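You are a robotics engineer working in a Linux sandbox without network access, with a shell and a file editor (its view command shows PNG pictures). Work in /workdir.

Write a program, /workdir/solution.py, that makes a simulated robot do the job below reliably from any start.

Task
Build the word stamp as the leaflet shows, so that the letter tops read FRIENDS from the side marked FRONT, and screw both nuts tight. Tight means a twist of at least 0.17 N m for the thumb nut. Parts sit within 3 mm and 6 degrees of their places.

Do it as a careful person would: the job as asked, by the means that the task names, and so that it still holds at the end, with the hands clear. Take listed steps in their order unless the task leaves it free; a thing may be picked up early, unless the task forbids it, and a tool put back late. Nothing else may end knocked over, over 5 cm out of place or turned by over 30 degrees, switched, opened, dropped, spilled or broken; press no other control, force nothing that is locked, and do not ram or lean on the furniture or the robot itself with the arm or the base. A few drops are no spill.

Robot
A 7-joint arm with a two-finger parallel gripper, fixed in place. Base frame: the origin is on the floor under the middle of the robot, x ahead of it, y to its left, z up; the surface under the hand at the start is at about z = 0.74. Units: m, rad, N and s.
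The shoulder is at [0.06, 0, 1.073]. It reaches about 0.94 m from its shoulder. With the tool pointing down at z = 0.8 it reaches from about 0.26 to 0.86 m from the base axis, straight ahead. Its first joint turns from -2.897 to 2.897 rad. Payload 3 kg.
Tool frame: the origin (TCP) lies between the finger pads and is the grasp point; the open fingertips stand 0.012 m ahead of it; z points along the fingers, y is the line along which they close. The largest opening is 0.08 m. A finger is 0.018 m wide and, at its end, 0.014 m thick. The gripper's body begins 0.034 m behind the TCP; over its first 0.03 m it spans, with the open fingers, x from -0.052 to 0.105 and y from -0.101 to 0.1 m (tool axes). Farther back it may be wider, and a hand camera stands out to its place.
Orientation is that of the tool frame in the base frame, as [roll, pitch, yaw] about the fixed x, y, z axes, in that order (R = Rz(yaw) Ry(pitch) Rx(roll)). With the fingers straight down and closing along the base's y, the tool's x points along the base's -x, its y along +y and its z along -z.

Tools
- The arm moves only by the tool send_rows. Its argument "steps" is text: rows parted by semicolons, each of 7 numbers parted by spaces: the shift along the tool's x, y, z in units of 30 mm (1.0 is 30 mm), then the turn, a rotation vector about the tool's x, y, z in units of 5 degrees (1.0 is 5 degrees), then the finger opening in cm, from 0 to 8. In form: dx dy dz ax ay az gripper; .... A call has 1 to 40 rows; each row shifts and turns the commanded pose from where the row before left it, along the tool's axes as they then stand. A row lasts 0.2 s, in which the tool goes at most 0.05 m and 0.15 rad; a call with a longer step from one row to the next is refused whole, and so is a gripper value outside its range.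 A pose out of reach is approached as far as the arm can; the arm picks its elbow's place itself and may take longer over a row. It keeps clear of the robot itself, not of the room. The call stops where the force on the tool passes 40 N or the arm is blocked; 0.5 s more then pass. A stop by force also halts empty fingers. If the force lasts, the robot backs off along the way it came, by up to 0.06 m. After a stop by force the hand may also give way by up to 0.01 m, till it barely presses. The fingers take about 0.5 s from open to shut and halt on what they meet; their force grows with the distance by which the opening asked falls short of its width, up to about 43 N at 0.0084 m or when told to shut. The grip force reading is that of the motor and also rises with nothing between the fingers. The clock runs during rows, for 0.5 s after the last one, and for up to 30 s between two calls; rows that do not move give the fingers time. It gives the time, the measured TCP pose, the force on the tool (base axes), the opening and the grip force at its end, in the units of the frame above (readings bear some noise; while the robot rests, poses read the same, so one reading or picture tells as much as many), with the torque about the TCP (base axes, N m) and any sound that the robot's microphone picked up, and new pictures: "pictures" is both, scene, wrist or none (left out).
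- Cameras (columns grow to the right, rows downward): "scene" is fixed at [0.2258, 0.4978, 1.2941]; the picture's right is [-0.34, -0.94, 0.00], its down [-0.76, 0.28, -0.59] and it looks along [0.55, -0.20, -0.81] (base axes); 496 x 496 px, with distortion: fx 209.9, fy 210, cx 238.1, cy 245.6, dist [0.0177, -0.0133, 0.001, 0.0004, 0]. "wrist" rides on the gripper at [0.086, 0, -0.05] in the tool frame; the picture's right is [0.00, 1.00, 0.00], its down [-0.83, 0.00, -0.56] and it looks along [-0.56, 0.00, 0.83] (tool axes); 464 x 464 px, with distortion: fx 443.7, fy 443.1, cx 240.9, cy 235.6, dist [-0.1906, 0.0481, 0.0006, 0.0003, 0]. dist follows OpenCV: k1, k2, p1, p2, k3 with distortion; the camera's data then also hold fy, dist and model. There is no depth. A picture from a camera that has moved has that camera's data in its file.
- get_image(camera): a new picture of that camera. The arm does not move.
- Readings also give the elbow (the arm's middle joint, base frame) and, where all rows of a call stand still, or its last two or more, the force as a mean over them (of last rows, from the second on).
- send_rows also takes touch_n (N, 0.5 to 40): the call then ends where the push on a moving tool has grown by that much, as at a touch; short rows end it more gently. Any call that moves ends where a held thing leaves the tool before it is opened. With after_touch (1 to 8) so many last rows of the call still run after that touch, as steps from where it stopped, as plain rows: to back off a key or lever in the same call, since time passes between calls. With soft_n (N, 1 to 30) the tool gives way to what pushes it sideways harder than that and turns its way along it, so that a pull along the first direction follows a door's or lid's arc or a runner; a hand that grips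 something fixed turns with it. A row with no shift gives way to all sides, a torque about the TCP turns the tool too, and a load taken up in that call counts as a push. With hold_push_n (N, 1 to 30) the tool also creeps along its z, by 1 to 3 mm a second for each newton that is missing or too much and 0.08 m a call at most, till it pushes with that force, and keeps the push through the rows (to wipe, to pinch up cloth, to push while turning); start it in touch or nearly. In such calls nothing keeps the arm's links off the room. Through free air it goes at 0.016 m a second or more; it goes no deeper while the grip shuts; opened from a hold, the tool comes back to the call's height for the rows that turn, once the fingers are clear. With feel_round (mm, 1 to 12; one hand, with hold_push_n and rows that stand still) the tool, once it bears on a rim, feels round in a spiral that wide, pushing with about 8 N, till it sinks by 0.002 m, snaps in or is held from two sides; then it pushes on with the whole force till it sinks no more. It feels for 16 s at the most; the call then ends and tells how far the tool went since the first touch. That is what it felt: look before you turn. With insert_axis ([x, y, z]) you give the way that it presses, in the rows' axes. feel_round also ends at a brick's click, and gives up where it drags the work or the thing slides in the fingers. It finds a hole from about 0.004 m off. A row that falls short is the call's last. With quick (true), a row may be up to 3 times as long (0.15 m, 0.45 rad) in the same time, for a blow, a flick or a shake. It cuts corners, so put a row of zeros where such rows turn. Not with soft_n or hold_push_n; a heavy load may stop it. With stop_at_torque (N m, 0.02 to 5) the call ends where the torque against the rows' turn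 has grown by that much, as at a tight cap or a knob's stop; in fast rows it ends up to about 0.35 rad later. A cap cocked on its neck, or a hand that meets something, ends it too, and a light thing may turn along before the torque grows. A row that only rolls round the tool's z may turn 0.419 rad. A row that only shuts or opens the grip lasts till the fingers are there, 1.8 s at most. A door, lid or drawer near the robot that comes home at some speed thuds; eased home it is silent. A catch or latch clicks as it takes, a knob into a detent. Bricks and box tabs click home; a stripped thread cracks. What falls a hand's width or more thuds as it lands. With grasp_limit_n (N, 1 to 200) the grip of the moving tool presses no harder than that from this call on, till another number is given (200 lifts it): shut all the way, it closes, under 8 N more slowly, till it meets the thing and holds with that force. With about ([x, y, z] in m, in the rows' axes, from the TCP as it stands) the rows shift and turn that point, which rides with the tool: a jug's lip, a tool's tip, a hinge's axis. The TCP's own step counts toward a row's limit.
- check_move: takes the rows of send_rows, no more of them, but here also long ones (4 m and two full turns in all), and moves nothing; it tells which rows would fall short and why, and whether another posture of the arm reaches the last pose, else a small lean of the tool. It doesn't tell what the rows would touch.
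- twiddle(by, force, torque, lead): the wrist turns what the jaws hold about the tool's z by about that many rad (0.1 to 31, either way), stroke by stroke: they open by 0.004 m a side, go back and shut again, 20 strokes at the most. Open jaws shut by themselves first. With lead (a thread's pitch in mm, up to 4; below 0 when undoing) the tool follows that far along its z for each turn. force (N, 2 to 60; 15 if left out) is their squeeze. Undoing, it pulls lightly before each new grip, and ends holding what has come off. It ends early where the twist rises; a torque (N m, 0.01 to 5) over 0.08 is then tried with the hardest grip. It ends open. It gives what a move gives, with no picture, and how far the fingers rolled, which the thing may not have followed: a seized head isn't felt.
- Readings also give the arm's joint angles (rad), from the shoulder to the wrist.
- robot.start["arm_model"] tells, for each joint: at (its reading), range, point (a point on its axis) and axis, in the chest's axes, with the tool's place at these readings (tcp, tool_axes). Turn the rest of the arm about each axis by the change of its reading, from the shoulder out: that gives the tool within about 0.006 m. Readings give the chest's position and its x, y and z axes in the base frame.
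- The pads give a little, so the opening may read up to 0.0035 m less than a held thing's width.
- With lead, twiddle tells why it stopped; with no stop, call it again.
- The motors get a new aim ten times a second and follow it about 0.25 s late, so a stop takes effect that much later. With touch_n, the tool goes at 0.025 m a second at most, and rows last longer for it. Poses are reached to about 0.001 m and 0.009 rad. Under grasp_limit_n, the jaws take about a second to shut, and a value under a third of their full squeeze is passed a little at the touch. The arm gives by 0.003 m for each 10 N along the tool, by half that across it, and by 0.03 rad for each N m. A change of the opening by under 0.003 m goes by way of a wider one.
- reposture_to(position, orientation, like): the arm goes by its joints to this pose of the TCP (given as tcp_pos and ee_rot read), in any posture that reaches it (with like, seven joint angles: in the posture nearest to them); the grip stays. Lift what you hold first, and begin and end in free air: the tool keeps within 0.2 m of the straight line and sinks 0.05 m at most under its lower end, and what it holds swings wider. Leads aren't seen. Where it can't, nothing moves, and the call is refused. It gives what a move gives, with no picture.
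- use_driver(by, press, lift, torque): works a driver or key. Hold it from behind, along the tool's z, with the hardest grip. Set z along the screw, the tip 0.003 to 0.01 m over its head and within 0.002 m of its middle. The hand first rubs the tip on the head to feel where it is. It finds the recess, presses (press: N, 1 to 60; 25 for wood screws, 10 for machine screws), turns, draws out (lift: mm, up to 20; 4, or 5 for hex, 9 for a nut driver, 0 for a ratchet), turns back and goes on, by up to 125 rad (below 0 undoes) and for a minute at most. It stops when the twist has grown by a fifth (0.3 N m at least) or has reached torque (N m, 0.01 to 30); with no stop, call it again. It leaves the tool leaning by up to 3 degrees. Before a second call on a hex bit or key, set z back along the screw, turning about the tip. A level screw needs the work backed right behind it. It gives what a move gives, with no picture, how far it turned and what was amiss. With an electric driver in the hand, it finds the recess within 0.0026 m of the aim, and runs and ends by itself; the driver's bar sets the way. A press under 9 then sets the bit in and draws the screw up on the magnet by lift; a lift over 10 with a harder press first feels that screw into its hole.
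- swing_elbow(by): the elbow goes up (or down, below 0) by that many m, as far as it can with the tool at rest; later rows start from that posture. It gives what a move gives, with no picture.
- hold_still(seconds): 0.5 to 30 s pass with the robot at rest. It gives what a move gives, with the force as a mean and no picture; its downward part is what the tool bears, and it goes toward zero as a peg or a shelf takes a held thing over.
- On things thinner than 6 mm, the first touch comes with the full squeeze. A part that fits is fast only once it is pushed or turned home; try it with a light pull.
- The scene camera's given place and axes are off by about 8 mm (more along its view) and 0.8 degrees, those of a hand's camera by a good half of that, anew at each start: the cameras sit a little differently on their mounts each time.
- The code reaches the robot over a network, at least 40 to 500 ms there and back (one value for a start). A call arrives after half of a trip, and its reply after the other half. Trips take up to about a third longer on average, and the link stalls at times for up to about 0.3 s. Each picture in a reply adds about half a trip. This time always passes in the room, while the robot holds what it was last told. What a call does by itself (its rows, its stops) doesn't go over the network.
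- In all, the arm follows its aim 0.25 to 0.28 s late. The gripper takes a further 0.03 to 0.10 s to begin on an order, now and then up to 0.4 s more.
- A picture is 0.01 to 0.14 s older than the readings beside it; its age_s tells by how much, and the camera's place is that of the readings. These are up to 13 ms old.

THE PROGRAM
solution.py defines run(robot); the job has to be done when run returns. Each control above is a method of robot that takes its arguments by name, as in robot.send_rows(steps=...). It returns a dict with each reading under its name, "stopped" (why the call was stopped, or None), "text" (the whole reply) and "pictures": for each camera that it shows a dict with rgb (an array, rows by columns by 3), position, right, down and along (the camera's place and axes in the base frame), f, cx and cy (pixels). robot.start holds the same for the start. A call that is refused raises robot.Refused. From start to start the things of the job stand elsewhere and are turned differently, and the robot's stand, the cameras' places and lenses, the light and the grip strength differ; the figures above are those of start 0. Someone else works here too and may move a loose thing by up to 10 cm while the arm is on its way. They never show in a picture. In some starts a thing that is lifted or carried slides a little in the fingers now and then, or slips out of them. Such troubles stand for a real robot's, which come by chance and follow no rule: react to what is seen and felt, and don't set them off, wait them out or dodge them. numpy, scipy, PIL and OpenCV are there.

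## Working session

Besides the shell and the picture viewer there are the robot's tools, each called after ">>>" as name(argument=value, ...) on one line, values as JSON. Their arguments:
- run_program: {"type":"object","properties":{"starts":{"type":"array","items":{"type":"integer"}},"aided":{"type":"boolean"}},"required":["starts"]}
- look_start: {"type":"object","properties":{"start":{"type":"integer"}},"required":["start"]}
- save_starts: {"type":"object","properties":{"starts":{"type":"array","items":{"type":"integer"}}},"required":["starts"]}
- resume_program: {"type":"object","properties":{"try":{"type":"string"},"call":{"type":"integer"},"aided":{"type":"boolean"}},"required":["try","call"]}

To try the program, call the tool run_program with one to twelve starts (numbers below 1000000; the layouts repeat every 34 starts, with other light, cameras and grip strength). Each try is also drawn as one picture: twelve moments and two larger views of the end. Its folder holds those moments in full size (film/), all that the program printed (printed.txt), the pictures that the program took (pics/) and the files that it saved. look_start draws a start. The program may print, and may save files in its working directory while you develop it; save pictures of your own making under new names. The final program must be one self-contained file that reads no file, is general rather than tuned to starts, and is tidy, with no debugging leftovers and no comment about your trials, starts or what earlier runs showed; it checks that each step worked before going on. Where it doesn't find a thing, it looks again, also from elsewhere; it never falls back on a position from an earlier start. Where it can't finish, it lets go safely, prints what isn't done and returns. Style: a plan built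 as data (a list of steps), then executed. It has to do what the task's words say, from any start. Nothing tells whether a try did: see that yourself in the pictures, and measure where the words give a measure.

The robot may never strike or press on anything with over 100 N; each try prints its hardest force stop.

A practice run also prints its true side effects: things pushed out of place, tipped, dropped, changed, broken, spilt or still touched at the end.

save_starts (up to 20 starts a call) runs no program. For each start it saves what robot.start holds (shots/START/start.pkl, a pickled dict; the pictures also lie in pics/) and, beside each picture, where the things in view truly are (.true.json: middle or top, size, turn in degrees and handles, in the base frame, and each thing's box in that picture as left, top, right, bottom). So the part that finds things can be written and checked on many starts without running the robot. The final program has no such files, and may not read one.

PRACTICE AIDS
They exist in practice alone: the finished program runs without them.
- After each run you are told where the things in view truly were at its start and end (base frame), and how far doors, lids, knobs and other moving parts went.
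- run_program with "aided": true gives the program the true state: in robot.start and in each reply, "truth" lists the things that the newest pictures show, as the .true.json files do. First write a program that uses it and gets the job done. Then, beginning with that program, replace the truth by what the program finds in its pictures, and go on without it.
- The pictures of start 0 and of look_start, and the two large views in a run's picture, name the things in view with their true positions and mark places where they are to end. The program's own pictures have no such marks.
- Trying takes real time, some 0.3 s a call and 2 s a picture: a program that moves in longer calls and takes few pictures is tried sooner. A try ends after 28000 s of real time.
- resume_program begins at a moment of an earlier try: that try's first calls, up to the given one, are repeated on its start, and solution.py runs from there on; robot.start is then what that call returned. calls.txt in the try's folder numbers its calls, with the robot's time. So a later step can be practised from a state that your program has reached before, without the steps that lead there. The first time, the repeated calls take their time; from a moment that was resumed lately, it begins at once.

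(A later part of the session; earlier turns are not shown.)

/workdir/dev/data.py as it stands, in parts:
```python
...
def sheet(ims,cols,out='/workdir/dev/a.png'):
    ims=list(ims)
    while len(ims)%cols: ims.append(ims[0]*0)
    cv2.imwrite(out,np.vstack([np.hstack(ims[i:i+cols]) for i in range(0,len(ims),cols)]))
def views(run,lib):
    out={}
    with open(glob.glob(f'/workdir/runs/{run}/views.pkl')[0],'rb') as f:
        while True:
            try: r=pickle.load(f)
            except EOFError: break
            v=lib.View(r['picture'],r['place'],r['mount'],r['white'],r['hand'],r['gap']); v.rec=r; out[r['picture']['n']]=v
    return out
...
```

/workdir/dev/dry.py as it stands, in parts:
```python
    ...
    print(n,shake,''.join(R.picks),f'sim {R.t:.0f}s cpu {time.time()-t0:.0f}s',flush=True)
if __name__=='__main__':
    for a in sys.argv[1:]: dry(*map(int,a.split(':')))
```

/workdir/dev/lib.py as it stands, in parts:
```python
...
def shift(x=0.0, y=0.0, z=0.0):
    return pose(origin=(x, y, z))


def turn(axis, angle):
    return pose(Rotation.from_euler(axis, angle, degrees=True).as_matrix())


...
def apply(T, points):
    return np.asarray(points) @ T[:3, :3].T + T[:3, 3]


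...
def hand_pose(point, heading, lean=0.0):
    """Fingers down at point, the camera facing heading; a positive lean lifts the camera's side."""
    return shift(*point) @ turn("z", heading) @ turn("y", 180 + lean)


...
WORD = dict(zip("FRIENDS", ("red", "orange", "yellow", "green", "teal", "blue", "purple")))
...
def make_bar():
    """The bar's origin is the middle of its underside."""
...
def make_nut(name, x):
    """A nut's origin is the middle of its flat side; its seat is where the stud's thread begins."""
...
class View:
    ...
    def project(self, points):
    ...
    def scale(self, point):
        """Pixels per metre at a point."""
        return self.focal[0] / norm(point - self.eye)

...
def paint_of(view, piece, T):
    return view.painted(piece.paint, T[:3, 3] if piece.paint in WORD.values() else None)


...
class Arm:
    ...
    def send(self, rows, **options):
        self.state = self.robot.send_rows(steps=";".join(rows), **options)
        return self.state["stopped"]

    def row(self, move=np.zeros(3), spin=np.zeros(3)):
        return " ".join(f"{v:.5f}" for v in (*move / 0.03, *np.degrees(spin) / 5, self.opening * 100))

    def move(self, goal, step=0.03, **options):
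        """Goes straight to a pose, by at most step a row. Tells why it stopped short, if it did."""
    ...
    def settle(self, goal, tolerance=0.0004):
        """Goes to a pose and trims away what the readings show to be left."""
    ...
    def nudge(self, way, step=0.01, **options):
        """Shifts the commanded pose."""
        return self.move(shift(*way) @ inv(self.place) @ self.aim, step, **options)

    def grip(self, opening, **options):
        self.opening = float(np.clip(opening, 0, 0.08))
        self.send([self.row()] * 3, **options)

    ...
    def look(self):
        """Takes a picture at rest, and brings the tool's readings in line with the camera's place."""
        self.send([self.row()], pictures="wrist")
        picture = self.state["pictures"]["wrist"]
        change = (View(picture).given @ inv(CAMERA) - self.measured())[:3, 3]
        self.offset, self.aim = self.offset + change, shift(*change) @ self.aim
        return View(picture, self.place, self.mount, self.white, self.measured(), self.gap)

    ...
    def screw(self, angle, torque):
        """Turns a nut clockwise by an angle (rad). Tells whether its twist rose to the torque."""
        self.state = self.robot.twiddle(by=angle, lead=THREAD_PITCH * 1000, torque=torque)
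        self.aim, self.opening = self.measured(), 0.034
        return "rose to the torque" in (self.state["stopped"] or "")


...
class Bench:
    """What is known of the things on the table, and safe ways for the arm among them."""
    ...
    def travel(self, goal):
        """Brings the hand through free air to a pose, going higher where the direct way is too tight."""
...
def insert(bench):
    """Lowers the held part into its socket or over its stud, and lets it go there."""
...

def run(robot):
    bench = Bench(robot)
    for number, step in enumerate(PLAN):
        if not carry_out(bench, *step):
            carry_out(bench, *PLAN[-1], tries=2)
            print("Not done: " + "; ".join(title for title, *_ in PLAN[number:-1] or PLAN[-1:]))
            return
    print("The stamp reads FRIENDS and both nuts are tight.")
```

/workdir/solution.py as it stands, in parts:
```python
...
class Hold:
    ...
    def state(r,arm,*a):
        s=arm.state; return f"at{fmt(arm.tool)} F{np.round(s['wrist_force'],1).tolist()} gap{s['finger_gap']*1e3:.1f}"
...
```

View /workdir/runs/011_start0/film.png

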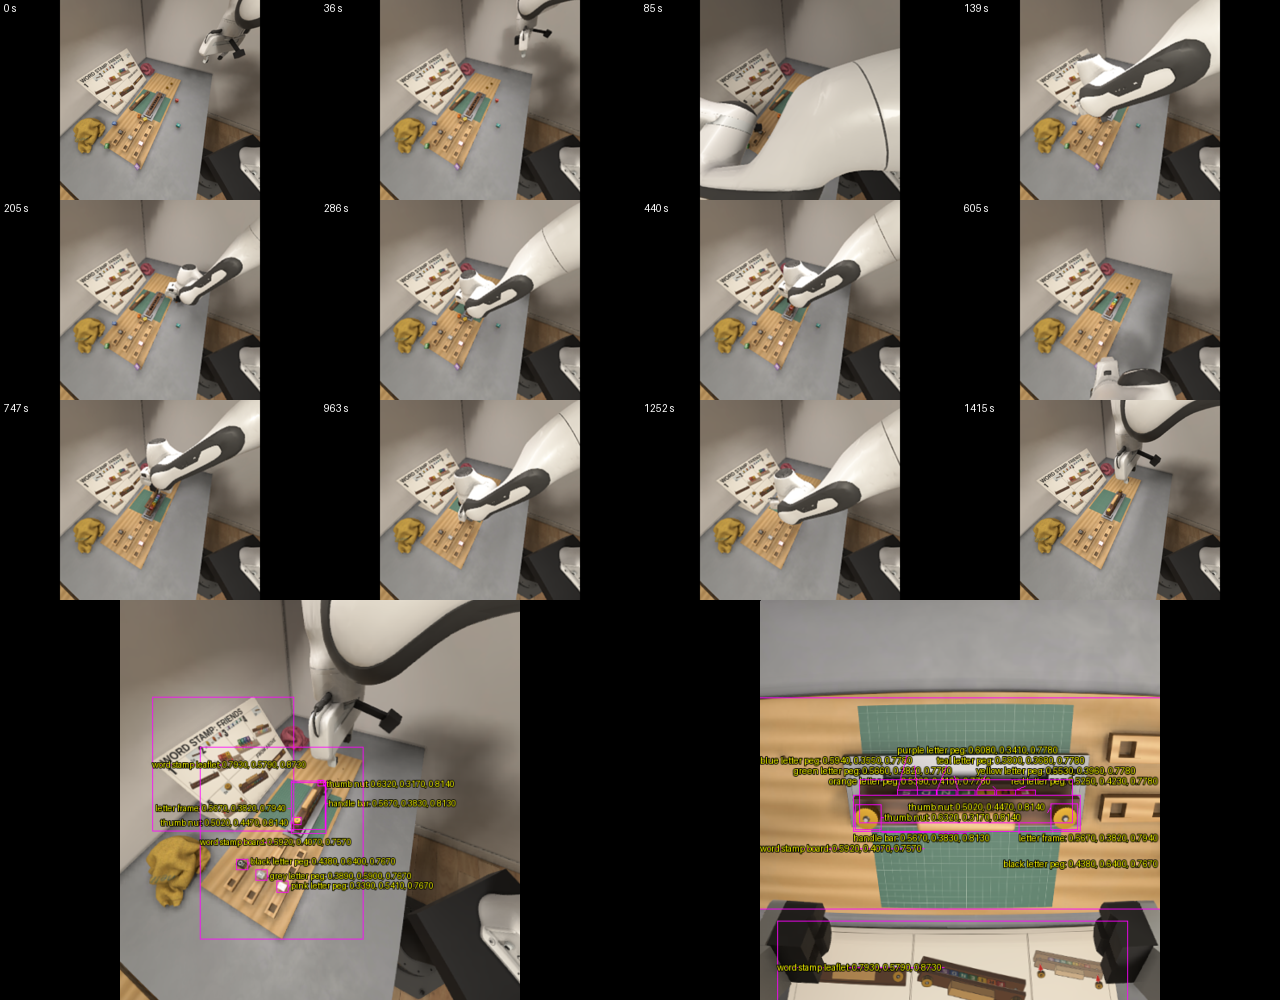

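```bash
cd /workdir; cat > dev/lg.sh <<'E'
# lg.sh run from to
awk -v a=$2 -v b=$3 '$1+0>=a && $1+0<=b' /workdir/runs/$1/log.txt | sed -e 's/the force on the tool changed by as much as was asked; the commanded po/TOUCH/' -e 's/  */ /g' | grep -v -e '< grip 0.0[38]' -e '> let_go' | cut -c1-${4:-200}
E
grep -h STOP runs/011_*/log.txt | grep -v 'as much as was asked' | cut -c1-220; grep -h MOVED runs/011_*/log.txt | wc -l; grep -e '< screw' runs/011_start0/log.txt | cut -c1-520 | head -4; for s in 0 8 44; do echo == $s; grep -e '< screw' -e '< inspect' -e '> carry' -e '< feel' runs/011_start$s/log.txt | sed -n '/left nut on/,$p' | sed -e 's/  */ /g' | awk '/screw/{printf "%s screw %s %s %s %s %s ", $1,$4,$5,$7,$8 $9,$10; match($0,/rolled[^;.]*\.?[0-9]*/); print substr($0,RSTART,RLENGTH); next} /inspect/{printf "     insp %s\n",$5; next} {print substr($0,1,70)}' | paste -sd' ' | sed 's/      insp/ insp/g; s/ \([0-9.]* > carry\)/\n\1/g'; done
```

```text
  212.6   STOP send stopped in row 5: the held thing left the tool; the commanded pose is now the measured one  at[104.1 -139.7 77.7 h8.3 t179.8] F[0.3, -0.1, -0.5] gap0.0
  453.4    STOP send stopped in row 10: the force on the tool passed its limit at 40 N (the readings are from a  at[-17.9 1.9 12.9 h0.9 t179.3] F[-0.3, -0.6, -0.1] gap23.2
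  659.4    STOP send stopped in row 10: it sank and bears again, or is held from two sides; the commanded pose   at[43.1 -0.7 13.4 h1.7 t179.3] F[0.6, -0.9, 0.7] gap23.2
  708.9    STOP send stopped in row 10: it sank and bears again, or is held from two sides; the commanded pose   at[63.7 -1.1 15.0 h1.0 t179.1] F[-0.3, 0.8, 1.0] gap23.1
  811.7    STOP send stopped in row 10: it sank and bears again, or is held from two sides; the commanded pose   at[-92.5 -2.4 49.8 h-89.9 t179.9] F[-0.3, -0.5, 0.4] gap20.9
 1043.8    STOP send stopped in row 10: it sank and bears again, or is held from two sides; the commanded pose   at[91.3 -1.6 49.5 h-90.1 t179.9] F[0.7, -0.4, -0.1] gap19.6
  702.4    STOP send stopped in row 10: it sank and bears again, or is held from two sides; the commanded pose   at[-17.5 -2.3 13.9 h-0.1 t179.2] F[0.2, -0.1, 1.5] gap23.3
 1156.3    STOP send stopped in row 10: it sank and bears again, or is held from two sides; the commanded pose   at[20.4 -3.1 43.0 h-0.3 t178.8] F[0.5, 0.7, 0.6] gap19.7
 1217.3    STOP send stopped in row 10: it sank and bears again, or is held from two sides; the commanded pose   at[-92.9 -0.9 52.5 h-90.1 t180.0] F[-0.4, 0.4, 1.1] gap21.4
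 1549.4    STOP send stopped in row 10: it sank and bears again, or is held from two sides; the commanded pose   at[91.7 -0.4 51.7 h-89.8 t179.8] F[-0.3, -0.4, 0.1] gap21.1
  870.4    STOP send stopped in row 10: it sank and bears again, or is held from two sides; the commanded pose   at[45.8 -0.7 18.7 h1.1 t179.0] F[-0.2, -0.4, 1.2] gap23.2
  933.2    STOP send stopped in row 10: it sank and bears again, or is held from two sides; the commanded pose   at[62.2 -0.2 13.5 h-0.0 t179.7] F[0.5, 0.5, 0.5] gap23.0
 1126.0    STOP send stopped in row 10: it sank and bears again, or is held from two sides; the commanded pose   at[-92.2 -3.3 48.6 h-90.5 t179.7] F[-0.1, 0.8, 0.4] gap21.0
 1362.3    STOP send stopped in row 10: it sank and bears again, or is held from two sides; the commanded pose   at[92.6 -2.8 49.1 h-89.9 t180.0] F[0.1, -0.1, 0.2] gap19.5
 1342.8    STOP send stopped in row 10: it sank and bears again, or is held from two sides; the commanded pose   at[42.0 -1.9 14.0 h-0.0 t179.2] F[-0.3, 0.5, 1.3] gap23.5
 1532.2    STOP send stopped in row 10: it sank and bears again, or is held from two sides; the commanded pose   at[-92.8 -2.2 48.5 h-90.2 t179.9] F[1.1, 0.8, 0.1] gap20.3
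 1795.5    STOP send stopped in row 10: it sank and bears again, or is held from two sides; the commanded pose   at[91.3 -1.2 49.6 h-90.1 t179.8] F[0.0, -0.1, 0.3] gap19.8
  836.8    STOP send stopped in row 10: it sank and bears again, or is held from two sides; the commanded pose   at[62.5 -0.4 14.2 h-0.4 t179.6] F[0.1, 0.0, -0.3] gap23.2
  906.7    STOP send stopped in row 10: it sank and bears again, or is held from two sides; the commanded pose   at[21.9 -2.7 42.1 h-0.3 t178.7] F[0.9, -0.4, -0.4] gap20.0
  979.9    STOP send stopped in row 10: it sank and bears again, or is held from two sides; the commanded pose   at[-93.2 -1.9 49.2 h-90.3 t179.8] F[0.0, 0.7, -1.0] gap20.8
 1241.0    STOP send stopped in row 10: it sank and bears again, or is held from two sides; the commanded pose   at[91.9 -2.4 48.4 h-90.0 t179.9] F[0.3, 0.6, 0.9] gap20.0
  924.9    STOP send stopped in row 10: it sank and bears again, or is held from two sides; the commanded pose   at[-92.4 -2.3 50.6 h-90.1 t179.8] F[-0.4, -0.8, 0.5] gap20.7
 1168.9    STOP send stopped in row 10: it sank and bears again, or is held from two sides; the commanded pose   at[92.2 -1.5 48.4 h-90.3 t179.3] F[0.1, -0.4, 0.6] gap19.8
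22
  887.8   < screw  15.5000 0.1000  = False at[-91.7 -0.0 47.2 h-79.6 t179.6] F[0.6, -0.1, -0.1] gap34.5 ent: [0.02, 0.01, -0.01] finger_gap: 0.0345 finger_force: 0.1 joint angles: [0.667, 0.595, 0.129, 1.902, -0.131, 0.654, -0.08] elbow: [0.247, 0.1636, 1.29] chest position: [-0.0001, -0.0, 1.0729] chest axes: [[1.0, 0.0, 0.0], [0.0, 1.0, 0.0], [0.0, 0.0, 1.0]] stops so far: 1, the hardest at 40 N fingers rolled: 15.499 strokes: 7 
  963.0   < screw  15.5000 0.1000  = False at[-91.4 -0.3 46.3 h-80.0 t179.7] F[0.1, 0.1, -0.2] gap34.1 : [0.01, 0.0, -0.02] finger_gap: 0.0341 finger_force: 0.0 joint angles: [0.656, 0.597, 0.138, 1.904, -0.119, 0.649, -0.087] elbow: [0.2464, 0.1582, 1.2894] chest position: [-0.0001, -0.0, 1.0729] chest axes: [[1.0, 0.0, 0.0], [0.0, 1.0, 0.0], [0.0, 0.0, 1.0]] stops so far: 1, the hardest at 40 N fingers rolled: 15.499 strokes: 7 
 1002.1   < screw  6.2758 0.1000  = False at[-91.5 -0.1 44.9 h-90.4 t180.0] F[-0.4, 0.2, 0.1] gap33.9 ent: [-0.01, 0.0, 0.01] finger_gap: 0.0339 finger_force: 0.0 joint angles: [0.681, 0.599, 0.113, 1.904, -0.108, 0.644, 0.093] elbow: [0.244, 0.1609, 1.2889] chest position: [-0.0001, -0.0, 1.0729] chest axes: [[1.0, 0.0, 0.0], [0.0, 1.0, 0.0], [0.0, 0.0, 1.0]] stops so far: 1, the hardest at 40 N fingers rolled: 6.283 strokes: 4 
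 1117.0   < screw  15.5000 0.1000  = False at[93.0 -0.2 48.4 h-79.7 t179.7] F[-0.3, 0.2, 1.1] gap32.0 ent: [-0.01, 0.02, 0.03] finger_gap: 0.032 finger_force: 0.1 joint angles: [0.33, 0.658, 0.19, 1.791, -0.18, 0.714, -0.339] elbow: [0.2964, 0.0975, 1.2741] chest position: [-0.0001, -0.0, 1.0729] chest axes: [[1.0, 0.0, 0.0], [0.0, 1.0, 0.0], [0.0, 0.0, 1.0]] stops so far: 1, the hardest at 40 N fingers rolled: 15.499 strokes: 7 
== 0

769.5 > carry_out put the left nut on its stud   811.7 < feel 0.0040 = None at[-92.5 -2.4 49.8 h-89.9 t179.9] F[-0.3,  insp 0.0003 
819.1 > carry_out run the left nut down  887.8 screw 15.5000 0.1000 False at[-91.7-0.0 47.2 rolled: 15.499 insp 0.0005 963.0 screw 15.5000 0.1000 False at[-91.4-0.3 46.3 rolled: 15.499 insp -0.0000 1002.1 screw 6.2758 0.1000 False at[-91.5-0.1 44.9 rolled: 6.283 insp 0.0002 
1008.6 > carry_out put the right nut on its stud   1043.8 < feel 0.0040 = None at[91.3 -1.6 49.5 h-90.1 t179.9] F[0.7, - insp 0.0003 
1051.2 > carry_out run the right nut down  1117.0 screw 15.5000 0.1000 False at[93.0-0.2 48.4 rolled: 15.499 insp 0.0005 1188.8 screw 15.5000 0.1000 False at[92.5-0.7 46.7 rolled: 15.499 insp -0.0003 1218.5 screw 4.6825 0.1000 False at[92.80.3 44.2 rolled: 4.677 insp 0.0005 
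1227.0 > carry_out draw the left nut snug  1251.7 screw 8 0.1000 True at[-92.5-0.6 43.7 rolled: 1.117 insp 0.0005 
1258.9 > carry_out tighten the right nut  1307.5 screw 8 0.2600 True at[91.90.7 45.0 rolled: 6.737 insp -0.0009 
1314.5 > carry_out tighten the left nut  1359.9 screw 8 0.2600 True at[-92.0-1.6 43.7 rolled: 6.562 insp -0.0001 
1366.6 > carry_out try the right nut again  1404.6 screw 8 0.2600 True at[93.40.5 44.0 rolled: 4.555 insp -0.0001 
1412.4 > carry_out take the hand clear 
== 8

877.7 > carry_out put the left nut on its stud   924.9 < feel 0.0040 = None at[-92.4 -2.3 50.6 h-90.1 t179.8] F[-0.4,  insp 0.0000 
933.4 > carry_out run the left nut down  1001.9 screw 15.5000 0.1000 False at[-91.2-0.8 47.5 rolled: 15.499 insp 0.0001 1075.3 screw 15.5000 0.1000 False at[-91.7-1.0 46.2 rolled: 15.499 insp 0.0002 1110.7 screw 5.3473 0.1000 False at[-91.2-0.6 45.4 rolled: 5.341 insp -0.0003 
1121.1 > carry_out put the right nut on its stud   1168.9 < feel 0.0040 = None at[92.2 -1.5 48.4 h-90.3 t179.3] F[0.1, - insp 0.0003 
1177.2 > carry_out run the right nut down  1248.7 screw 15.5000 0.1000 False at[93.2-1.0 46.8 rolled: 15.499 insp 0.0005 1324.6 screw 15.5000 0.1000 False at[92.5-0.7 47.0 rolled: 15.499 insp -0.0009 
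1331.7 > carry_out draw the left nut snug  1363.2 screw 8 0.1000 True at[-91.80.5 44.2 rolled: 3.351 insp 0.0006 
1370.8 > carry_out tighten the right nut  1417.0 screw 8 0.2600 True at[91.9-0.3 44.0 rolled: 5.376 insp -0.0002 
1427.3 > carry_out tighten the left nut  1469.6 screw 8 0.2600 False at[-92.5-0.2 44.1 rolled: 7.994 insp 0.0001 1525.2 screw 8 0.2600 False at[-92.20.0 43.7 rolled: 7.994 insp 0.0020 1578.1 screw 8 0.2600 False at[-91.40.3 44.0 rolled: 7.994 insp 0.0011 1625.5 screw 8 0.2600 True at[-91.40.0 43.8 rolled: 3.229 insp 0.0005 
1632.7 > carry_out try the right nut again  1676.2 screw 8 0.2600 False at[91.4-1.0 44.7 rolled: 7.994 insp 0.0004 1730.1 screw 8 0.2600 False at[92.0-0.3 43.2 rolled: 7.994 insp 0.0014 1784.5 screw 8 0.2600 False at[92.4-0.8 43.6 rolled: 7.994 insp 0.0012 1835.7 screw 8 0.2600 False at[91.4-0.5 44.1 rolled: 7.994 insp 0.0012 1893.7 screw 8 0.2600 False at[91.9-0.3 43.6 rolled: 7.994 insp 0.0016 1937.5 screw 8 0.2600 True at[91.7-0.3 43.7 rolled: 3.665 insp 0.0002 
1944.9 > carry_out take the hand clear 
== 44

1166.6 > carry_out put the left nut on its stud   1217.3 < feel 0.0040 = None at[-92.9 -0.9 52.5 h-90.1 t180.0] F[-0.4, insp 0.0000 
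1225.5 > carry_out run the left nut down  1293.5 screw 15.5000 0.1000 False at[-91.5-0.8 48.0 rolled: 15.499 insp 0.0003 1373.9 screw 15.5000 0.1000 False at[-92.2-0.0 46.2 rolled: 15.499 insp -0.0002 1406.3 screw 4.6330 0.1000 False at[-92.6-0.3 43.7 rolled: 4.625 insp 0.0005 1439.7 screw 3.4248 0.1000 False at[-91.8-0.6 45.0 rolled: 3.421 insp 0.0001 
1447.1 > carry_out put the right nut on its stud   1549.4 < feel 0.0040 = None at[91.7 -0.4 51.7 h-89.8 t179.8] F[-0.3,  insp 0.0013 
1557.7 > carry_out run the right nut down  1630.4 screw 15.5000 0.1000 False at[92.4-0.1 47.5 rolled: 15.499 insp 0.0012 1705.6 screw 15.5000 0.1000 False at[92.3-0.7 46.3 rolled: 15.499 insp -0.0014 
1712.6 > carry_out draw the left nut snug  1730.7 screw 8 0.1000 True at[-91.70.1 44.3 rolled: 0.017 insp -0.0001 
1737.5 > carry_out tighten the right nut  1796.2 screw 8 0.2600 True at[91.7-0.7 44.0 rolled: 6.301 insp -0.0005 
1803.5 > carry_out tighten the left nut  1847.7 screw 8 0.2600 False at[-91.70.5 44.5 rolled: 7.994 insp 0.0010 1897.3 screw 8 0.2600 False at[-92.60.4 43.4 rolled: 7.994 insp 0.0020 1945.5 screw 8 0.2600 False at[-92.2-0.4 44.3 rolled: 7.994 insp 0.0006 1995.8 screw 8 0.2600 False at[-92.90.3 43.3 rolled: 7.994 insp 0.0016 2045.1 screw 8 0.2600 False at[-91.8-0.6 44.6 rolled: 7.994 insp 0.0008 2095.0 screw 8 0.2600 False at[-92.1-0.6 44.0 rolled: 7.994 insp 0.0013 2147.7 screw 8 0.2600 False at[-92.80.5 43.6 rolled: 7.994 insp 0.0018 2201.3 screw 8 0.2600 False at[-92.50.4 44.2 rolled: 7.994 insp 0.0016 2249.7 screw 8 0.2600 False at[-91.20.6 44.7 rolled: 7.994 insp 0.0012 2298.6 screw 8 0.2600 False at[-92.8-0.9 44.5 rolled: 7.994 insp 0.0000 2353.4 screw 8 0.2600 True at[-91.80.8 44.2 rolled: 6.423 insp 0.0011 
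2360.6 > carry_out try the right nut again  2404.5 screw 8 0.2600 False at[91.9-1.5 43.9 rolled: 7.994 insp 0.0002 2456.0 screw 8 0.2600 True at[92.0-0.9 43.7 rolled: 3.508 insp 0.0010 
2463.6 > carry_out take the hand clear 
```

```bash
cd /workdir; for s in 0 8 44 56 5 67; do echo == $s $(grep -h -o 'finger_force: [0-9.]*' runs/011_start$s/log.txt | sort -k2 -n | tail -1); sed -n '/draw the left/,$p' runs/011_start$s/log.txt | grep -e '< screw' -e '< shows' -e '> turn_nut' | sed -e 's/  */ /g' | awk '/turn_nut/{printf "\n%s ",$4;next} /screw/{printf "%s %s ",$5,$7; match($0,/rolled: [0-9.]*/); printf "%s ", substr($0,RSTART+8,RLENGTH-8); next} {match($0,/c\[.*/); printf "%s",substr($0,RSTART,RLENGTH)}' | sed 's/c\[[-0-9.]*, [-0-9.]*, /z/; s/T<[-0-9.]* [-0-9.]* / T/; s/ t0>//' | paste -sd'|' ; done; python3 - <<'E'
import sys; sys.path.insert(0,'/workdir/dev')
import lib,data
V=data.views('011_start8',lib); print([t for t in list(V.values())[-1].rec['truth'] if 'nut' in t['name'] or 'bar' in t['name']])
E
tail -3 runs/011_start8/calls.txt
```

```text
== 0 finger_force: 0.1
|left 0.1000 True 1.117 z36.7]  T35.3 y-87 |right 0.2600 True 6.737 z35.5]  T35.3 y-15 |left 0.2600 True 6.562 z36.6]  T35.3 y-87 |right 0.2600 True 4.555 z35.4]  T35.3 y-20 
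== 8 finger_force: 0.1
|left 0.1000 True 3.351 z36.3]  T35.2 y152 |right 0.2600 True 5.376 z36.0]  T35.2 y133 |left 0.2600 False 7.994 z35.1]  T35.2 y152 |left 0.2600 False 7.994 z35.9]  T35.2 y152 |left 0.2600 False 7.994 z35.7]  T35.2 y152 |left 0.2600 True 3.229 z36.2]  T35.2 y152 |right 0.2600 False 7.994 z35.1]  T35.2 y132 |right 0.2600 False 7.994 z35.2]  T35.2 y131 |right 0.2600 False 7.994 z35.1]  T35.2 y130 |right 0.2600 False 7.994 z35.1]  T35.2 y128 |right 0.2600 False 7.994 z35.4]  T35.2 y127 |right 0.2600 True 3.665 z35.6]  T35.2 y121 
== 44 finger_force: 0.2
|left 0.1000 True 0.017 z36.0]  T35.4 y15 |right 0.2600 True 6.301 z35.9]  T35.4 y-158 |left 0.2600 False 7.994 z35.7]  T35.4 y15 |left 0.2600 False 7.994 z36.5]  T35.4 y15 |left 0.2600 False 7.994 z35.7]  T35.4 y15 |left 0.2600 False 7.994 z36.1]  T35.4 y15 |left 0.2600 False 7.994 z35.6]  T35.4 y15 |left 0.2600 False 7.994 z35.6]  T35.4 y15 |left 0.2600 False 7.994 z36.2]  T35.4 y15 |left 0.2600 False 7.994 z36.5]  T35.4 y15 |left 0.2600 False 7.994 z36.5]  T35.4 y15 |left 0.2600 False 7.994 z35.2]  T35.4 y15 |left 0.2600 True 6.423 z36.3]  T35.4 y15 |right 0.2600 False 7.994 z34.8]  T35.4 y-161 |right 0.2600 True 3.508 z35.8]  T35.4 y-167 
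== 56 finger_force: 0.2
|left 0.1000 True 0.716 z36.3]  T35.2 y69 |right 0.2600 False 7.994 z35.7]  T35.2 y88 |right 0.2600 False 7.994 z35.7]  T35.2 y87 |right 0.2600 False 7.994 z35.4]  T35.2 y84 |right 0.2600 True 4.52 z35.7]  T35.2 y78 |left 0.2600 True 3.019 z36.4]  T35.2 y69 |right 0.2600 False 7.994 z35.8]  T35.2 y77 |right 0.2600 False 7.994 z35.2]  T35.2 y75 |right 0.2600 False 7.994 z34.8]  T35.2 y74 |right 0.2600 False 7.994 z35.0]  T35.2 y72 |right 0.2600 True 7.016 z35.6]  T35.2 y68 
== 5 finger_force: 0.2
|left 0.1000 True 2.042 z36.0]  T35.6 y59 |right 0.2600 False 7.994 z35.1]  T35.6 y-54 |right 0.2600 False 7.994 z34.9]  T35.6 y-58 |right 0.2600 True 3.805 z35.4]  T35.6 y-65 |left 0.2600 True 4.416 z36.4]  T35.6 y59 |right 0.2600 True 3.944 z35.1]  T35.6 y-70 
== 67 finger_force: 0.2
|left 0.1000 True 7.365 z35.5]  T35.3 y-44 |right 0.2600 True 2.81 z35.1]  T35.3 y-132 |left 0.2600 False 7.994 z35.3]  T35.3 y-45 |left 0.2600 True 1.902 z36.4]  T35.3 y-45 |right 0.2600 True 3.508 z35.4]  T35.3 y-139 
[{'name': 'handle bar', 'centre': [0.622, -0.23, 0.813], 'size': [0.216, 0.028, 0.032], 'yaw': 90.0, 'tilt': 0, 'foot_top_z': [0.797, 0.829]}, {'name': 'thumb nut', 'centre': [0.622, -0.137, 0.814], 'size': [0.022, 0.022, 0.015], 'yaw': 62.0, 'tilt': 0, 'foot_top_z': [0.807, 0.822]}, {'name': 'thumb nut', 'centre': [0.623, -0.321, 0.814], 'size': [0.022, 0.022, 0.015], 'yaw': 31.0, 'tilt': 0, 'foot_top_z': [0.807, 0.822]}]
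726 1944.9 s send_rows
727 1947.0 s reposture_to
728 1948.0 s send_rows
```

```bash
cd /workdir; awk '$2>1736 && $2<1740' runs/011_start44/calls.txt; python3 - <<'E'
import sys; sys.path.insert(0,'/workdir/dev')
import lib,data,numpy as np
V=data.views('011_start44',lib); r=[v.rec for v in V.values() if v.rec['time']<1740][-1]
open('/workdir/solution.py','w').write(open('/workdir/dev/lib.py').read()+f'''
def run(robot):
    b=Bench(robot); arm=b.arm; arm.place=np.array({r['place'].tolist()}); arm.mount=np.array({r['mount'].tolist()}); arm.look()
    def yaw(x):
        arm.look(); return [t['yaw'] for t in arm.state['truth'] if 'nut' in t['name'] and abs(apply(inv(arm.place),t['centre'])[0]-x)<0.02]
    def go(x):
        T=hand_pose((x,0,0.044),110); arm.grip(0.036); b.travel(shift(z=0.06)@T); arm.move(T,0.005); arm.settle(T); return T
    def probe(x,T,n,step,stop=9):
        arm.settle(T); y0=yaw(x); arm.grip(0); m0=np.mean([(arm.send([arm.row()]),arm.state['moment'][2])[1] for _ in range(4)]); out=[]
        for k in range(n):
            arm.move(inv(arm.place)@arm.aim@turn('z',step)); out.append(round(100*(arm.state['moment'][2]-m0)))
            if abs(out[-1])>stop*100: break
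        rest=[round(100*((arm.send([arm.row()]),arm.state['moment'][2])[1]-m0)) for _ in range(5)]
        print(x,'ff',arm.state['finger_force'],'m0',round(m0,3),'step',step,out,'rest',rest,y0,yaw(x)); arm.grip(0.034); return out
    T=go(-0.092); probe(-0.092,T,8,1); probe(-0.092,T,4,5); arm.nudge((0,0,0.06))
    T=go(0.092)
    for k in range(12):
        o=probe(0.092,T,6,10,0.08)
        if abs(o[-1])>8: break
    probe(0.092,T,10,2); probe(0.092,T,8,5); probe(0.092,T,2,25)
    for tq in (0.2,0.22,0.24):
        arm.settle(T); y=yaw(0.092); arm.screw(4,tq); print(tq,arm.state['stopped'],arm.state['text'][-40:].replace('\\n',' '),y,yaw(0.092))
    arm.nudge((0,0,0.06)); T=go(-0.092); probe(-0.092,T,8,1); probe(-0.092,T,3,15); probe(-0.092,T,10,-3)
''')
E
```

```text
748 1736.7 s reposture_to
749 1737.5 s send_rows
750 1739.5 s send_rows
```

>>> resume_program(try="011_start44", call=749, aided=true)

```text
start 44: the program ran to its end; ended at 2066 s after 272 calls; force stops 1, the hardest at 40 N; side effects: none; picture: runs/012_start44/film.png
truly, at the start (base frame, m): red letter peg middle [0.469, 0.205, 0.758], turned 50.0 degrees; orange letter peg middle [0.645, 0.529, 0.767], turned -109.0 degrees; yellow letter peg middle [0.503, 0.323, 0.749], turned -19.0 degrees; green letter peg middle [0.398, 0.648, 0.758], turned -47.0 degrees; teal letter peg middle [0.716, 0.463, 0.767], turned -138.0 degrees; blue letter peg middle [0.675, 0.558, 0.767], turned -64.0 degrees; purple letter peg middle [0.566, 0.257, 0.758], turned 31.0 degrees; handle bar middle [0.827, 0.304, 0.765], turned 129.0 degrees; thumb nut middle [0.8, 0.148, 0.756], turned -50.0 degrees; thumb nut middle [0.872, 0.094, 0.756], turned 135.0 degrees
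truly, at the end (base frame, m): red letter peg middle [0.668, 0.352, 0.778], turned -45.0 degrees; orange letter peg middle [0.681, 0.339, 0.778], turned -45.0 degrees; yellow letter peg middle [0.695, 0.325, 0.778], turned -45.0 degrees; green letter peg middle [0.709, 0.312, 0.778], turned -45.0 degrees; handle bar middle [0.707, 0.312, 0.819], turned -45.0 degrees; thumb nut middle [0.644, 0.376, 0.813], turned -177.0 degrees; letter frame middle [0.709, 0.311, 0.794], turned -45.0 degrees; word stamp board middle [0.734, 0.336, 0.757], turned -45.0 degrees; grey letter peg middle [0.53, 0.518, 0.767], turned -45.0 degrees; pink letter peg middle [0.481, 0.468, 0.767], turned -45.0 degrees; black letter peg middle [0.58, 0.568, 0.767], turned -45.0 degrees; word stamp leaflet middle [0.919, 0.511, 0.873], turned -42.0 degrees; yellow baby t-shirt middle [0.645, 0.755, 0.771]
-0.092 ff 39.7 m0 0.005 step 1 [0, 0, -3, 2, 0, 4, 2, 0] rest [-2, -2, -3, -2, -2] [-121.0] [-128.0]
-0.092 ff 39.8 m0 0.018 step 5 [-5, -5, -2, -5] rest [-4, -2, 0, 3, -3] [-128.0] [-149.0]
0.092 ff 39.4 m0 -0.138 step 10 [50] rest [45, 44, 41, 46, 44] [] []
0.092 ff 40.3 m0 -0.173 step 2 [38, 39, 39, 41, 39, 43, 48, 52, 41, 46] rest [45, 43, 40, 38, 42] [] []
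0.092 ff 39.9 m0 -0.13 step 5 [40, 33, 41, 43, 39, 34, 40, 39] rest [38, 36, 39, 37, 34] [] []
0.092 ff 40.2 m0 -0.035 step 25 [20, 22] rest [18, 16, 16, 18, 15] [] []
0.2 the jaws are shut, and hold nothing ped: the jaws are shut, and hold nothing [] []
0.22 the jaws are shut, and hold nothing ped: the jaws are shut, and hold nothing [] []
0.24 the jaws are shut, and hold nothing ped: the jaws are shut, and hold nothing [] []
-0.092 ff 40.4 m0 0.002 step 1 [5, 5, 5, 5, 5, 3, 2, 4] rest [-1, 4, 4, -4, 1] [-155.0] [-162.0]
-0.092 ff 40.7 m0 -0.002 step 15 [6, 3, 1] rest [3, 6, 5, 5, 1] [-162.0] [153.0]
-0.092 ff 40.2 m0 0.01 step -3 [-6, -2, -3, -3, -1, -5, -3, -4, -1, 3] rest [-1, 0, 4, 1, 5] [153.0] [-177.0]
```

```bash
cd /workdir; sh dev/lg.sh 011_start0 425 462 250; echo; grep -h -B6 'PRINT.*not where' runs/011_*/log.txt | grep -e 'shows' -e PRINT >/dev/null; grep -A1 -h -e '< shows.*False' runs/011_*/log.txt | grep -B1 -e follow | grep shows | sed 's/  */ /g' | cut -c1-200; grep MOVED runs/011_*/log.txt | sed 's/  */ /g' | cut -c10-150
```

```text
 427.4 look v68 held c[-19.7, 0.7, 63.5] T<-18.6 2.0 64.3 y0 t1> [-19.7 0.7 81.9 h-0.3 t0.1]
 427.4 < fit_board v68 0.0120 = ([-0.2 -0.1 0.4 h-0.1 t0.0] 0.7879) T<1.2 0.7 15.3 y0 t0> 
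 434.8 < settle [-16.4 -0.0 40.2 h-0.0 t180.0] = None at[-17.0 -0.0 40.7 h-0.1 t179.9] F[0.6, 0.5, 0.6] gap23.2 
 435.6 look v69 held c[-19.7, -0.3, 26.5] T<-19.1 -0.0 27.3 y0 t1> [-19.7 -0.3 44.9 h-0.1 t0.1]
 435.6 < fit_board v69 0.0020 = ([0.3 -0.0 0.0 h0.1 t0.0] 0.7674) T<1.4 0.8 15.3 y0 t0> 
 440.6 < settle [-16.4 -0.0 40.2 h-0.0 t180.0] = None at[-16.2 0.2 39.9 h-0.1 t179.7] F[0.3, 1.1, 0.7] gap23.2 
 443.3 STOP send stopped in row 11: TOUCH at[-16.4 -0.5 22.0 h0.0 t179.6] F[1.2, 1.2, -0.9] gap23.2
 443.3 < nudge (0 0 -0.0278) 0.0020 touch_n=3 = stopped in row 11: TOUCH at[-16.4 -0.5 22.0 h0.0 t179.6] F[1.2, 1.2, -0.9] gap23.2 
 453.4 STOP send stopped in row 10: the force on the tool passed its limit at 40 N (the readings are from a at[-17.9 1.9 12.9 h0.9 t179.3] F[-0.3, -0.6, -0.1] gap23.2
 453.4 < feel 0.0040 = None at[-17.9 1.9 12.9 h0.9 t179.3] F[-0.3, -0.6, -0.1] gap23.2 irst touch: [0.0005, 0.0029, 0.0] chest position: [-0.0001, -0.0, 1.0729] chest axes: [[1.0, 0.0, 0.0], [0.0, 1.0, 0.0001], [0.0, -0.0001, 1.0]] stops so far: 1, t
 454.2 look v70 held c[-20.9, 1.6, -1.2] T<-20.2 2.1 -0.7 y1 t0> [-20.9 1.9 17.2 h0.9 t0.7]
 457.6 > inspect peg I 

 320.6 < shows peg I [-169.1 -149.4 -30.7 h-81.9 t90.0] 0.1017 = False agree-1.00 read0.2091 c[-152.6, -141.1, -30.7] T<-230.9 -129.7 -29.6 y35 t90> 
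 390.3 < shows peg I [-243.8 -139.9 -30.7 h-178.2 t90.0] 0.9469 = False agree0.64 read0.2221 c[-228.8, -129.3, -30.7] T<-230.9 -129.7 -29.6 y35 t90> 
 424.7 < shows peg I [-244.0 -140.3 -30.8 h50.9 t90.0] 0.9831 = False agree0.72 read0.2223 c[-228.9, -129.7, -30.8] T<-230.9 -129.7 -29.6 y35 t90> 
 457.9 < shows peg I [-244.5 -140.4 -30.9 h115.6 t90.0] 0.9365 = False agree0.87 read0.2765 c[-229.5, -129.7, -30.9] T<-230.9 -129.7 -29.6 y35 t90> 
 533.6 < shows peg I [40.0 -251.3 -31.0 h-87.5 t90.0] 1.0000 = False agree0.95 read0.3560 c[39.9, -269.7, -31.0] T<39.3 -268.8 -29.6 y-90 t90> 
 1040.7 < shows handle bar [90.5 78.5 -29.5 h174.0 t10.3] 0.4356 = False agree0.76 readNone c[90.1, 75.7, -13.8] T<89.1 76.8 -13.6 y174 t0> 
 437.9 < shows peg I [-229.8 85.0 6.4 h-134.1 t0.0] 0.9600 = False agree0.12 read0.9109 c[-229.8, 85.0, -12.0] T<-231.4 85.0 -11.4 y-135 t0> 
 613.9 < shows peg R [-440.8 -211.9 -27.1 h119.5 t90.0] 0.9785 = False agree0.79 read0.2456 c[-456.8, -220.9, -27.1] T<-455.7 -220.4 -26.8 y-60 t90> 
 646.6 < shows peg R [-441.1 -212.0 -27.3 h119.5 t90.0] 1.0000 = False agree0.80 read0.2474 c[-457.1, -221.0, -27.3] T<-455.7 -220.4 -26.8 y-60 t90> 
 680.6 < shows peg R [-441.4 -212.1 -27.3 h119.4 t90.0] 0.9677 = False agree0.82 read0.2748 c[-457.5, -221.1, -27.3] T<-455.7 -220.4 -26.8 y-60 t90> 
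 712.7 < shows peg R [-440.8 -212.0 -27.3 h119.5 t90.0] 0.8618 = False agree0.83 read0.3298 c[-456.8, -221.1, -27.3] T<-455.7 -220.4 -26.8 y-60 t90> 
 740.6 < shows peg R [-440.3 -211.4 -27.8 h119.8 t90.0] 0.7760 = False agree0.13 readNone c[-456.3, -220.5, -27.8] T<-455.7 -220.4 -26.8 y-60 t90> 
 1160.5 < shows right nut [271.8 -40.1 -14.9 h-136.3 t0.0] 0.4366 = False agree-0.25 readNone c[271.8, -40.1, -22.4] T<270.9 -40.7 -22.7 y180 t0> 
 313.0 < shows peg I [-433.5 45.8 -39.1 h-120.5 t180.0] 0.8741 = False agree0.26 readNone c[-433.5, 45.8, -20.7] T<-434.1 45.4 -20.8 y59 t180> 
start0/log.txt: 383.1 MOVED yellow letter peg T<-140.9 -0.9 -10.7 y51 t0> T<-400.0 -168.1 -19.7 y-1 t0>
start0/log.txt: 607.5 MOVED blue letter peg T<-248.3 156.5 -11.7 y16 t0> T<-399.4 -170.6 -19.7 y30 t0>
start44/log.txt: 320.6 MOVED yellow letter peg T<-154.6 -138.5 -29.6 y26 t90> T<-230.9 -129.7 -29.6 y35 t90>
start44/log.txt: 517.9 MOVED yellow letter peg T<-230.9 -129.7 -29.6 y13 t90> T<39.3 -268.8 -29.6 y-90 t90>
start44/log.txt: 611.7 MOVED yellow letter peg T<40.7 -268.8 -29.6 y-165 t90> T<39.4 -249.0 -19.6 y60 t0>
start44/log.txt: 889.9 MOVED blue letter peg T<-197.9 150.1 -10.6 y-18 t0> T<-440.6 -170.4 -19.6 y30 t0>
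start44/log.txt: 1102.6 MOVED handle bar T<89.1 78.2 -13.6 y174 t1> T<-438.2 -169.6 -22.6 y89 t0>
start5/log.txt: 623.0 MOVED teal letter peg T<-294.2 -138.3 -29.4 y-96 t90> T<-21.2 -169.9 -29.4 y0 t90>
start5/log.txt: 679.1 MOVED teal letter peg T<-21.2 -169.9 -29.4 y-14 t90> T<-2.1 -169.2 -19.4 y0 t0>
start5/log.txt: 812.4 MOVED green letter peg T<-0.1 0.7 -0.4 y0 t0> T<-2.3 -1.4 -0.4 y0 t0>
start5/log.txt: 1006.6 MOVED handle bar T<225.2 108.4 -13.4 y-171 t0> T<-0.5 -169.2 -22.4 y0 t0>
start56/log.txt: 400.5 MOVED red letter peg T<-104.0 -54.5 -11.8 y-177 t0> T<200.8 -212.2 -19.8 y0 t0>
start56/log.txt: 594.3 MOVED orange letter peg T<-479.8 -209.1 -19.8 y0 t180> T<-455.7 -220.4 -26.8 y-60 t90>
start56/log.txt: 808.0 MOVED orange letter peg T<-455.0 -221.1 -26.8 y-60 t89> T<225.2 -240.6 -26.8 y-120 t90>
start56/log.txt: 876.9 MOVED orange letter peg T<225.2 -240.6 -26.8 y-120 t90> T<-480.5 -211.2 -19.8 y-30 t0>
start56/log.txt: 1152.1 MOVED teal letter peg T<-61.6 -56.9 -11.8 y-157 t0> T<-398.1 -171.6 -19.8 y30 t0>
start56/log.txt: 1276.6 MOVED blue letter peg T<-309.4 166.5 -10.8 y-82 t0> T<-400.3 -171.4 -19.8 y120 t0>
start67/log.txt: 595.8 MOVED teal letter peg T<-34.9 53.6 -11.7 y132 t0> T<-479.9 -170.4 -19.7 y-0 t0>
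start8/log.txt: 375.7 MOVED yellow letter peg T<-434.1 45.4 -20.8 y59 t180> T<199.9 -250.4 -20.8 y-150 t180>
start8/log.txt: 435.5 MOVED yellow letter peg T<199.9 -250.4 -19.8 y-149 t180> T<183.9 -240.4 -26.8 y-120 t90>
start8/log.txt: 499.1 MOVED yellow letter peg T<182.9 -241.4 -26.8 y-119 t90> T<198.9 -251.4 -19.8 y30 t0>
start8/log.txt: 762.6 MOVED purple letter peg T<-442.0 -65.9 -29.8 y-149 t90> T<200.9 -248.3 -19.8 y-60 t0>
```

```bash
cd /workdir; for s in 0 5 8 44 56 67; do grep -e '< follow.*= None' runs/011_start$s/log.txt | awk -v s=$s '{printf "%s:%s ",s,$4}'; done; echo; grep -h '< shows' runs/011_*/log.txt | grep True | python3 -c "
import sys,re,collections
D=collections.defaultdict(list)
for l in sys.stdin:
    m=re.search(r'shows (.*?) \[.*\] ([\d.]+) += True agree([-\d.]+) read(\S+)',l); D[m[1].replace('left ','').replace('right ','')].append((float(m[2]),float(m[3]),float(m[4]) if m[4]!='None' else 9))
for k,v in D.items(): print(k,len(v),'share',[round(x,2) for x in sorted(a for a,b,c in v)[:4]],'agree',sorted(b for a,b,c in v)[:4],'read',[round(x,2) for x in sorted(c for a,b,c in v)[:4]])
"; grep -h '< shows.*False' runs/011_*/log.txt | grep nut | sed 's/  */ /g' | cut -c1-160
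```

```text
5:v64 8:v47 44:v51 44:v63 44:v66 44:v69 44:v76 44:v119 56:v82 56:v85 56:v88 56:v91 56:v94 67:v117 
peg F 22 share [0.73, 0.84, 0.87, 0.87] agree [0.49, 0.61, 0.67, 0.69] read [0.41, 0.65, 0.72, 0.75]
peg R 31 share [0.77, 0.83, 0.84, 0.84] agree [0.31, 0.32, 0.37, 0.4] read [0.64, 0.72, 0.79, 0.84]
peg E 18 share [0.77, 0.82, 0.87, 0.88] agree [0.61, 0.63, 0.63, 0.64] read [0.83, 0.84, 0.84, 0.84]
peg N 26 share [0.77, 0.78, 0.8, 0.85] agree [0.32, 0.44, 0.44, 0.44] read [0.69, 0.7, 0.77, 0.82]
peg D 24 share [0.73, 0.82, 0.82, 0.83] agree [0.47, 0.56, 0.57, 0.6] read [0.76, 0.81, 0.82, 0.86]
peg S 20 share [0.8, 0.8, 0.85, 0.86] agree [0.55, 0.58, 0.7, 0.82] read [0.69, 0.8, 0.82, 0.84]
handle bar 23 share [0.52, 0.74, 0.75, 0.75] agree [0.43, 0.48, 0.63, 0.64] read [9, 9, 9, 9]
nut 126 share [0.6, 0.65, 0.68, 0.71] agree [0.33, 0.7, 0.73, 0.75] read [9, 9, 9, 9]
peg I 37 share [0.65, 0.77, 0.77, 0.79] agree [0.4, 0.43, 0.5, 0.51] read [0.51, 0.65, 0.79, 0.84]
 144.3 < shows left nut [-141.4 -4.6 1.4 h25.1 t175.4] 0.3618 = False agree0.74 readNone c[-141.4, -4.0, 8.9] T<205.8 -20.6 -22.7 y41 t0> 
 166.7 < shows right nut [-143.3 -2.0 8.0 h-72.7 t2.4] 0.4412 = False agree0.82 readNone c[-143.3, -2.3, 0.5] T<205.8 -20.6 -22.7 y41 t0> 
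 161.6 < shows left nut [-167.4 -146.5 -22.2 h-61.9 t86.1] 0.2898 = False agree0.82 readNone c[-160.8, -143.0, -22.7] T<179.8 -53.3 -22.6 y-5 t0> 
 187.0 < shows right nut [-168.1 -144.6 -22.0 h-62.2 t84.7] 0.2841 = False agree0.85 readNone c[-161.5, -141.1, -22.7] T<179.8 -53.3 -22.6 y-5 t0> 
 1510.1 < shows right nut [-440.0 -169.4 -24.5 h-15.2 t0.6] 0.8578 = False agree0.23 readNone c[-440.0, -169.5, -32.0] T<-441.1 -170.1 -31.6 y50 t0> 
 200.2 < shows right nut [-229.8 83.2 4.7 h-168.8 t0.6] 0.3750 = False agree0.94 readNone c[-229.9, 83.3, -2.8] T<199.5 -39.2 -22.4 y-180 t0> 
 191.9 < shows right nut [-40.6 62.6 -5.4 h5.8 t176.9] 0.2563 = False agree0.87 readNone c[-40.3, 62.7, 2.1] T<201.5 -40.3 -22.8 y-180 t0> 
 201.2 < shows right nut [-154.1 -14.6 5.2 h-49.1 t1.1] 0.4074 = False agree0.82 readNone c[-154.2, -14.5, -2.3] T<181.0 -55.1 -22.7 y77 t0> 
 1160.5 < shows right nut [271.8 -40.1 -14.9 h-136.3 t0.0] 0.4366 = False agree-0.25 readNone c[271.8, -40.1, -22.4] T<270.9 -40.7 -22.7 y180 t0> 
```

```bash
cd /workdir; grep -A1 '1510.1 *< shows' runs/011_start44/log.txt | tail -1 | cut -c1-80; cd dev; cat > t_paint.py <<'E'
import sys; sys.path.insert(0,'/workdir/dev')
import lib,data,cv2,numpy as np
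from lib import *
def crop(v,name,run):
    b={p.name:p for p in [*map(make_peg,WORD),make_bar(),make_nut('left nut',0),make_nut('right nut',0)]}; part=b[name]
    key='handle bar' if part.long else part.pieces[0].paint+' letter peg' if part.letter else 'thumb nut'
    c=min((apply(inv(v.place),t['centre']) for t in v.rec['truth'] if t['name']==key),key=lambda c:norm(v.project(c)-v.centre))
    p=v.project(c); r=(0.12 if part.long else 0.03)*v.scale(c); k=110/r; M=np.array([[k,0,110-k*p[0]],[0,k,110-k*p[1]]])
    w=lambda im:cv2.warpAffine(im,M,(220,220),flags=cv2.INTER_LINEAR)
    im=w(np.clip(v.rgb[...,::-1],0,255).astype(np.uint8)); cv2.putText(im,f"{run} {v.picture['n']}",(2,12),0,0.45,(0,255,255),1)
    return [im,w(cv2.cvtColor((paint_of(v,part.pieces[0],shift(*c))*255).astype(np.uint8),cv2.COLOR_GRAY2BGR))]
if __name__=='__main__':
    ims=[]
    for a in sys.argv[1:]:
        run,n,name=a.split(':'); V=data.views(run,lib); ims+=crop(V[int(n)],name.replace('_',' '),run)
    data.sheet(ims,6)
E
python3 t_paint.py 011_start5:64:peg_I 011_start8:47:peg_I 011_start56:94:peg_R 011_start67:117:right_nut 011_start0:21:peg_N 011_start0:22:peg_N 011_start44:119:handle_bar 011_start44:76:peg_I 011_start0:15:peg_F 011_start44:156:right_nut 011_start44:155:right_nut 011_start56:91:peg_R
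```

```text
 1510.1   < recognise (v144 v146) right nut [-440.0 -170.0 -24.0 h60.0 t0.0]  = 
```

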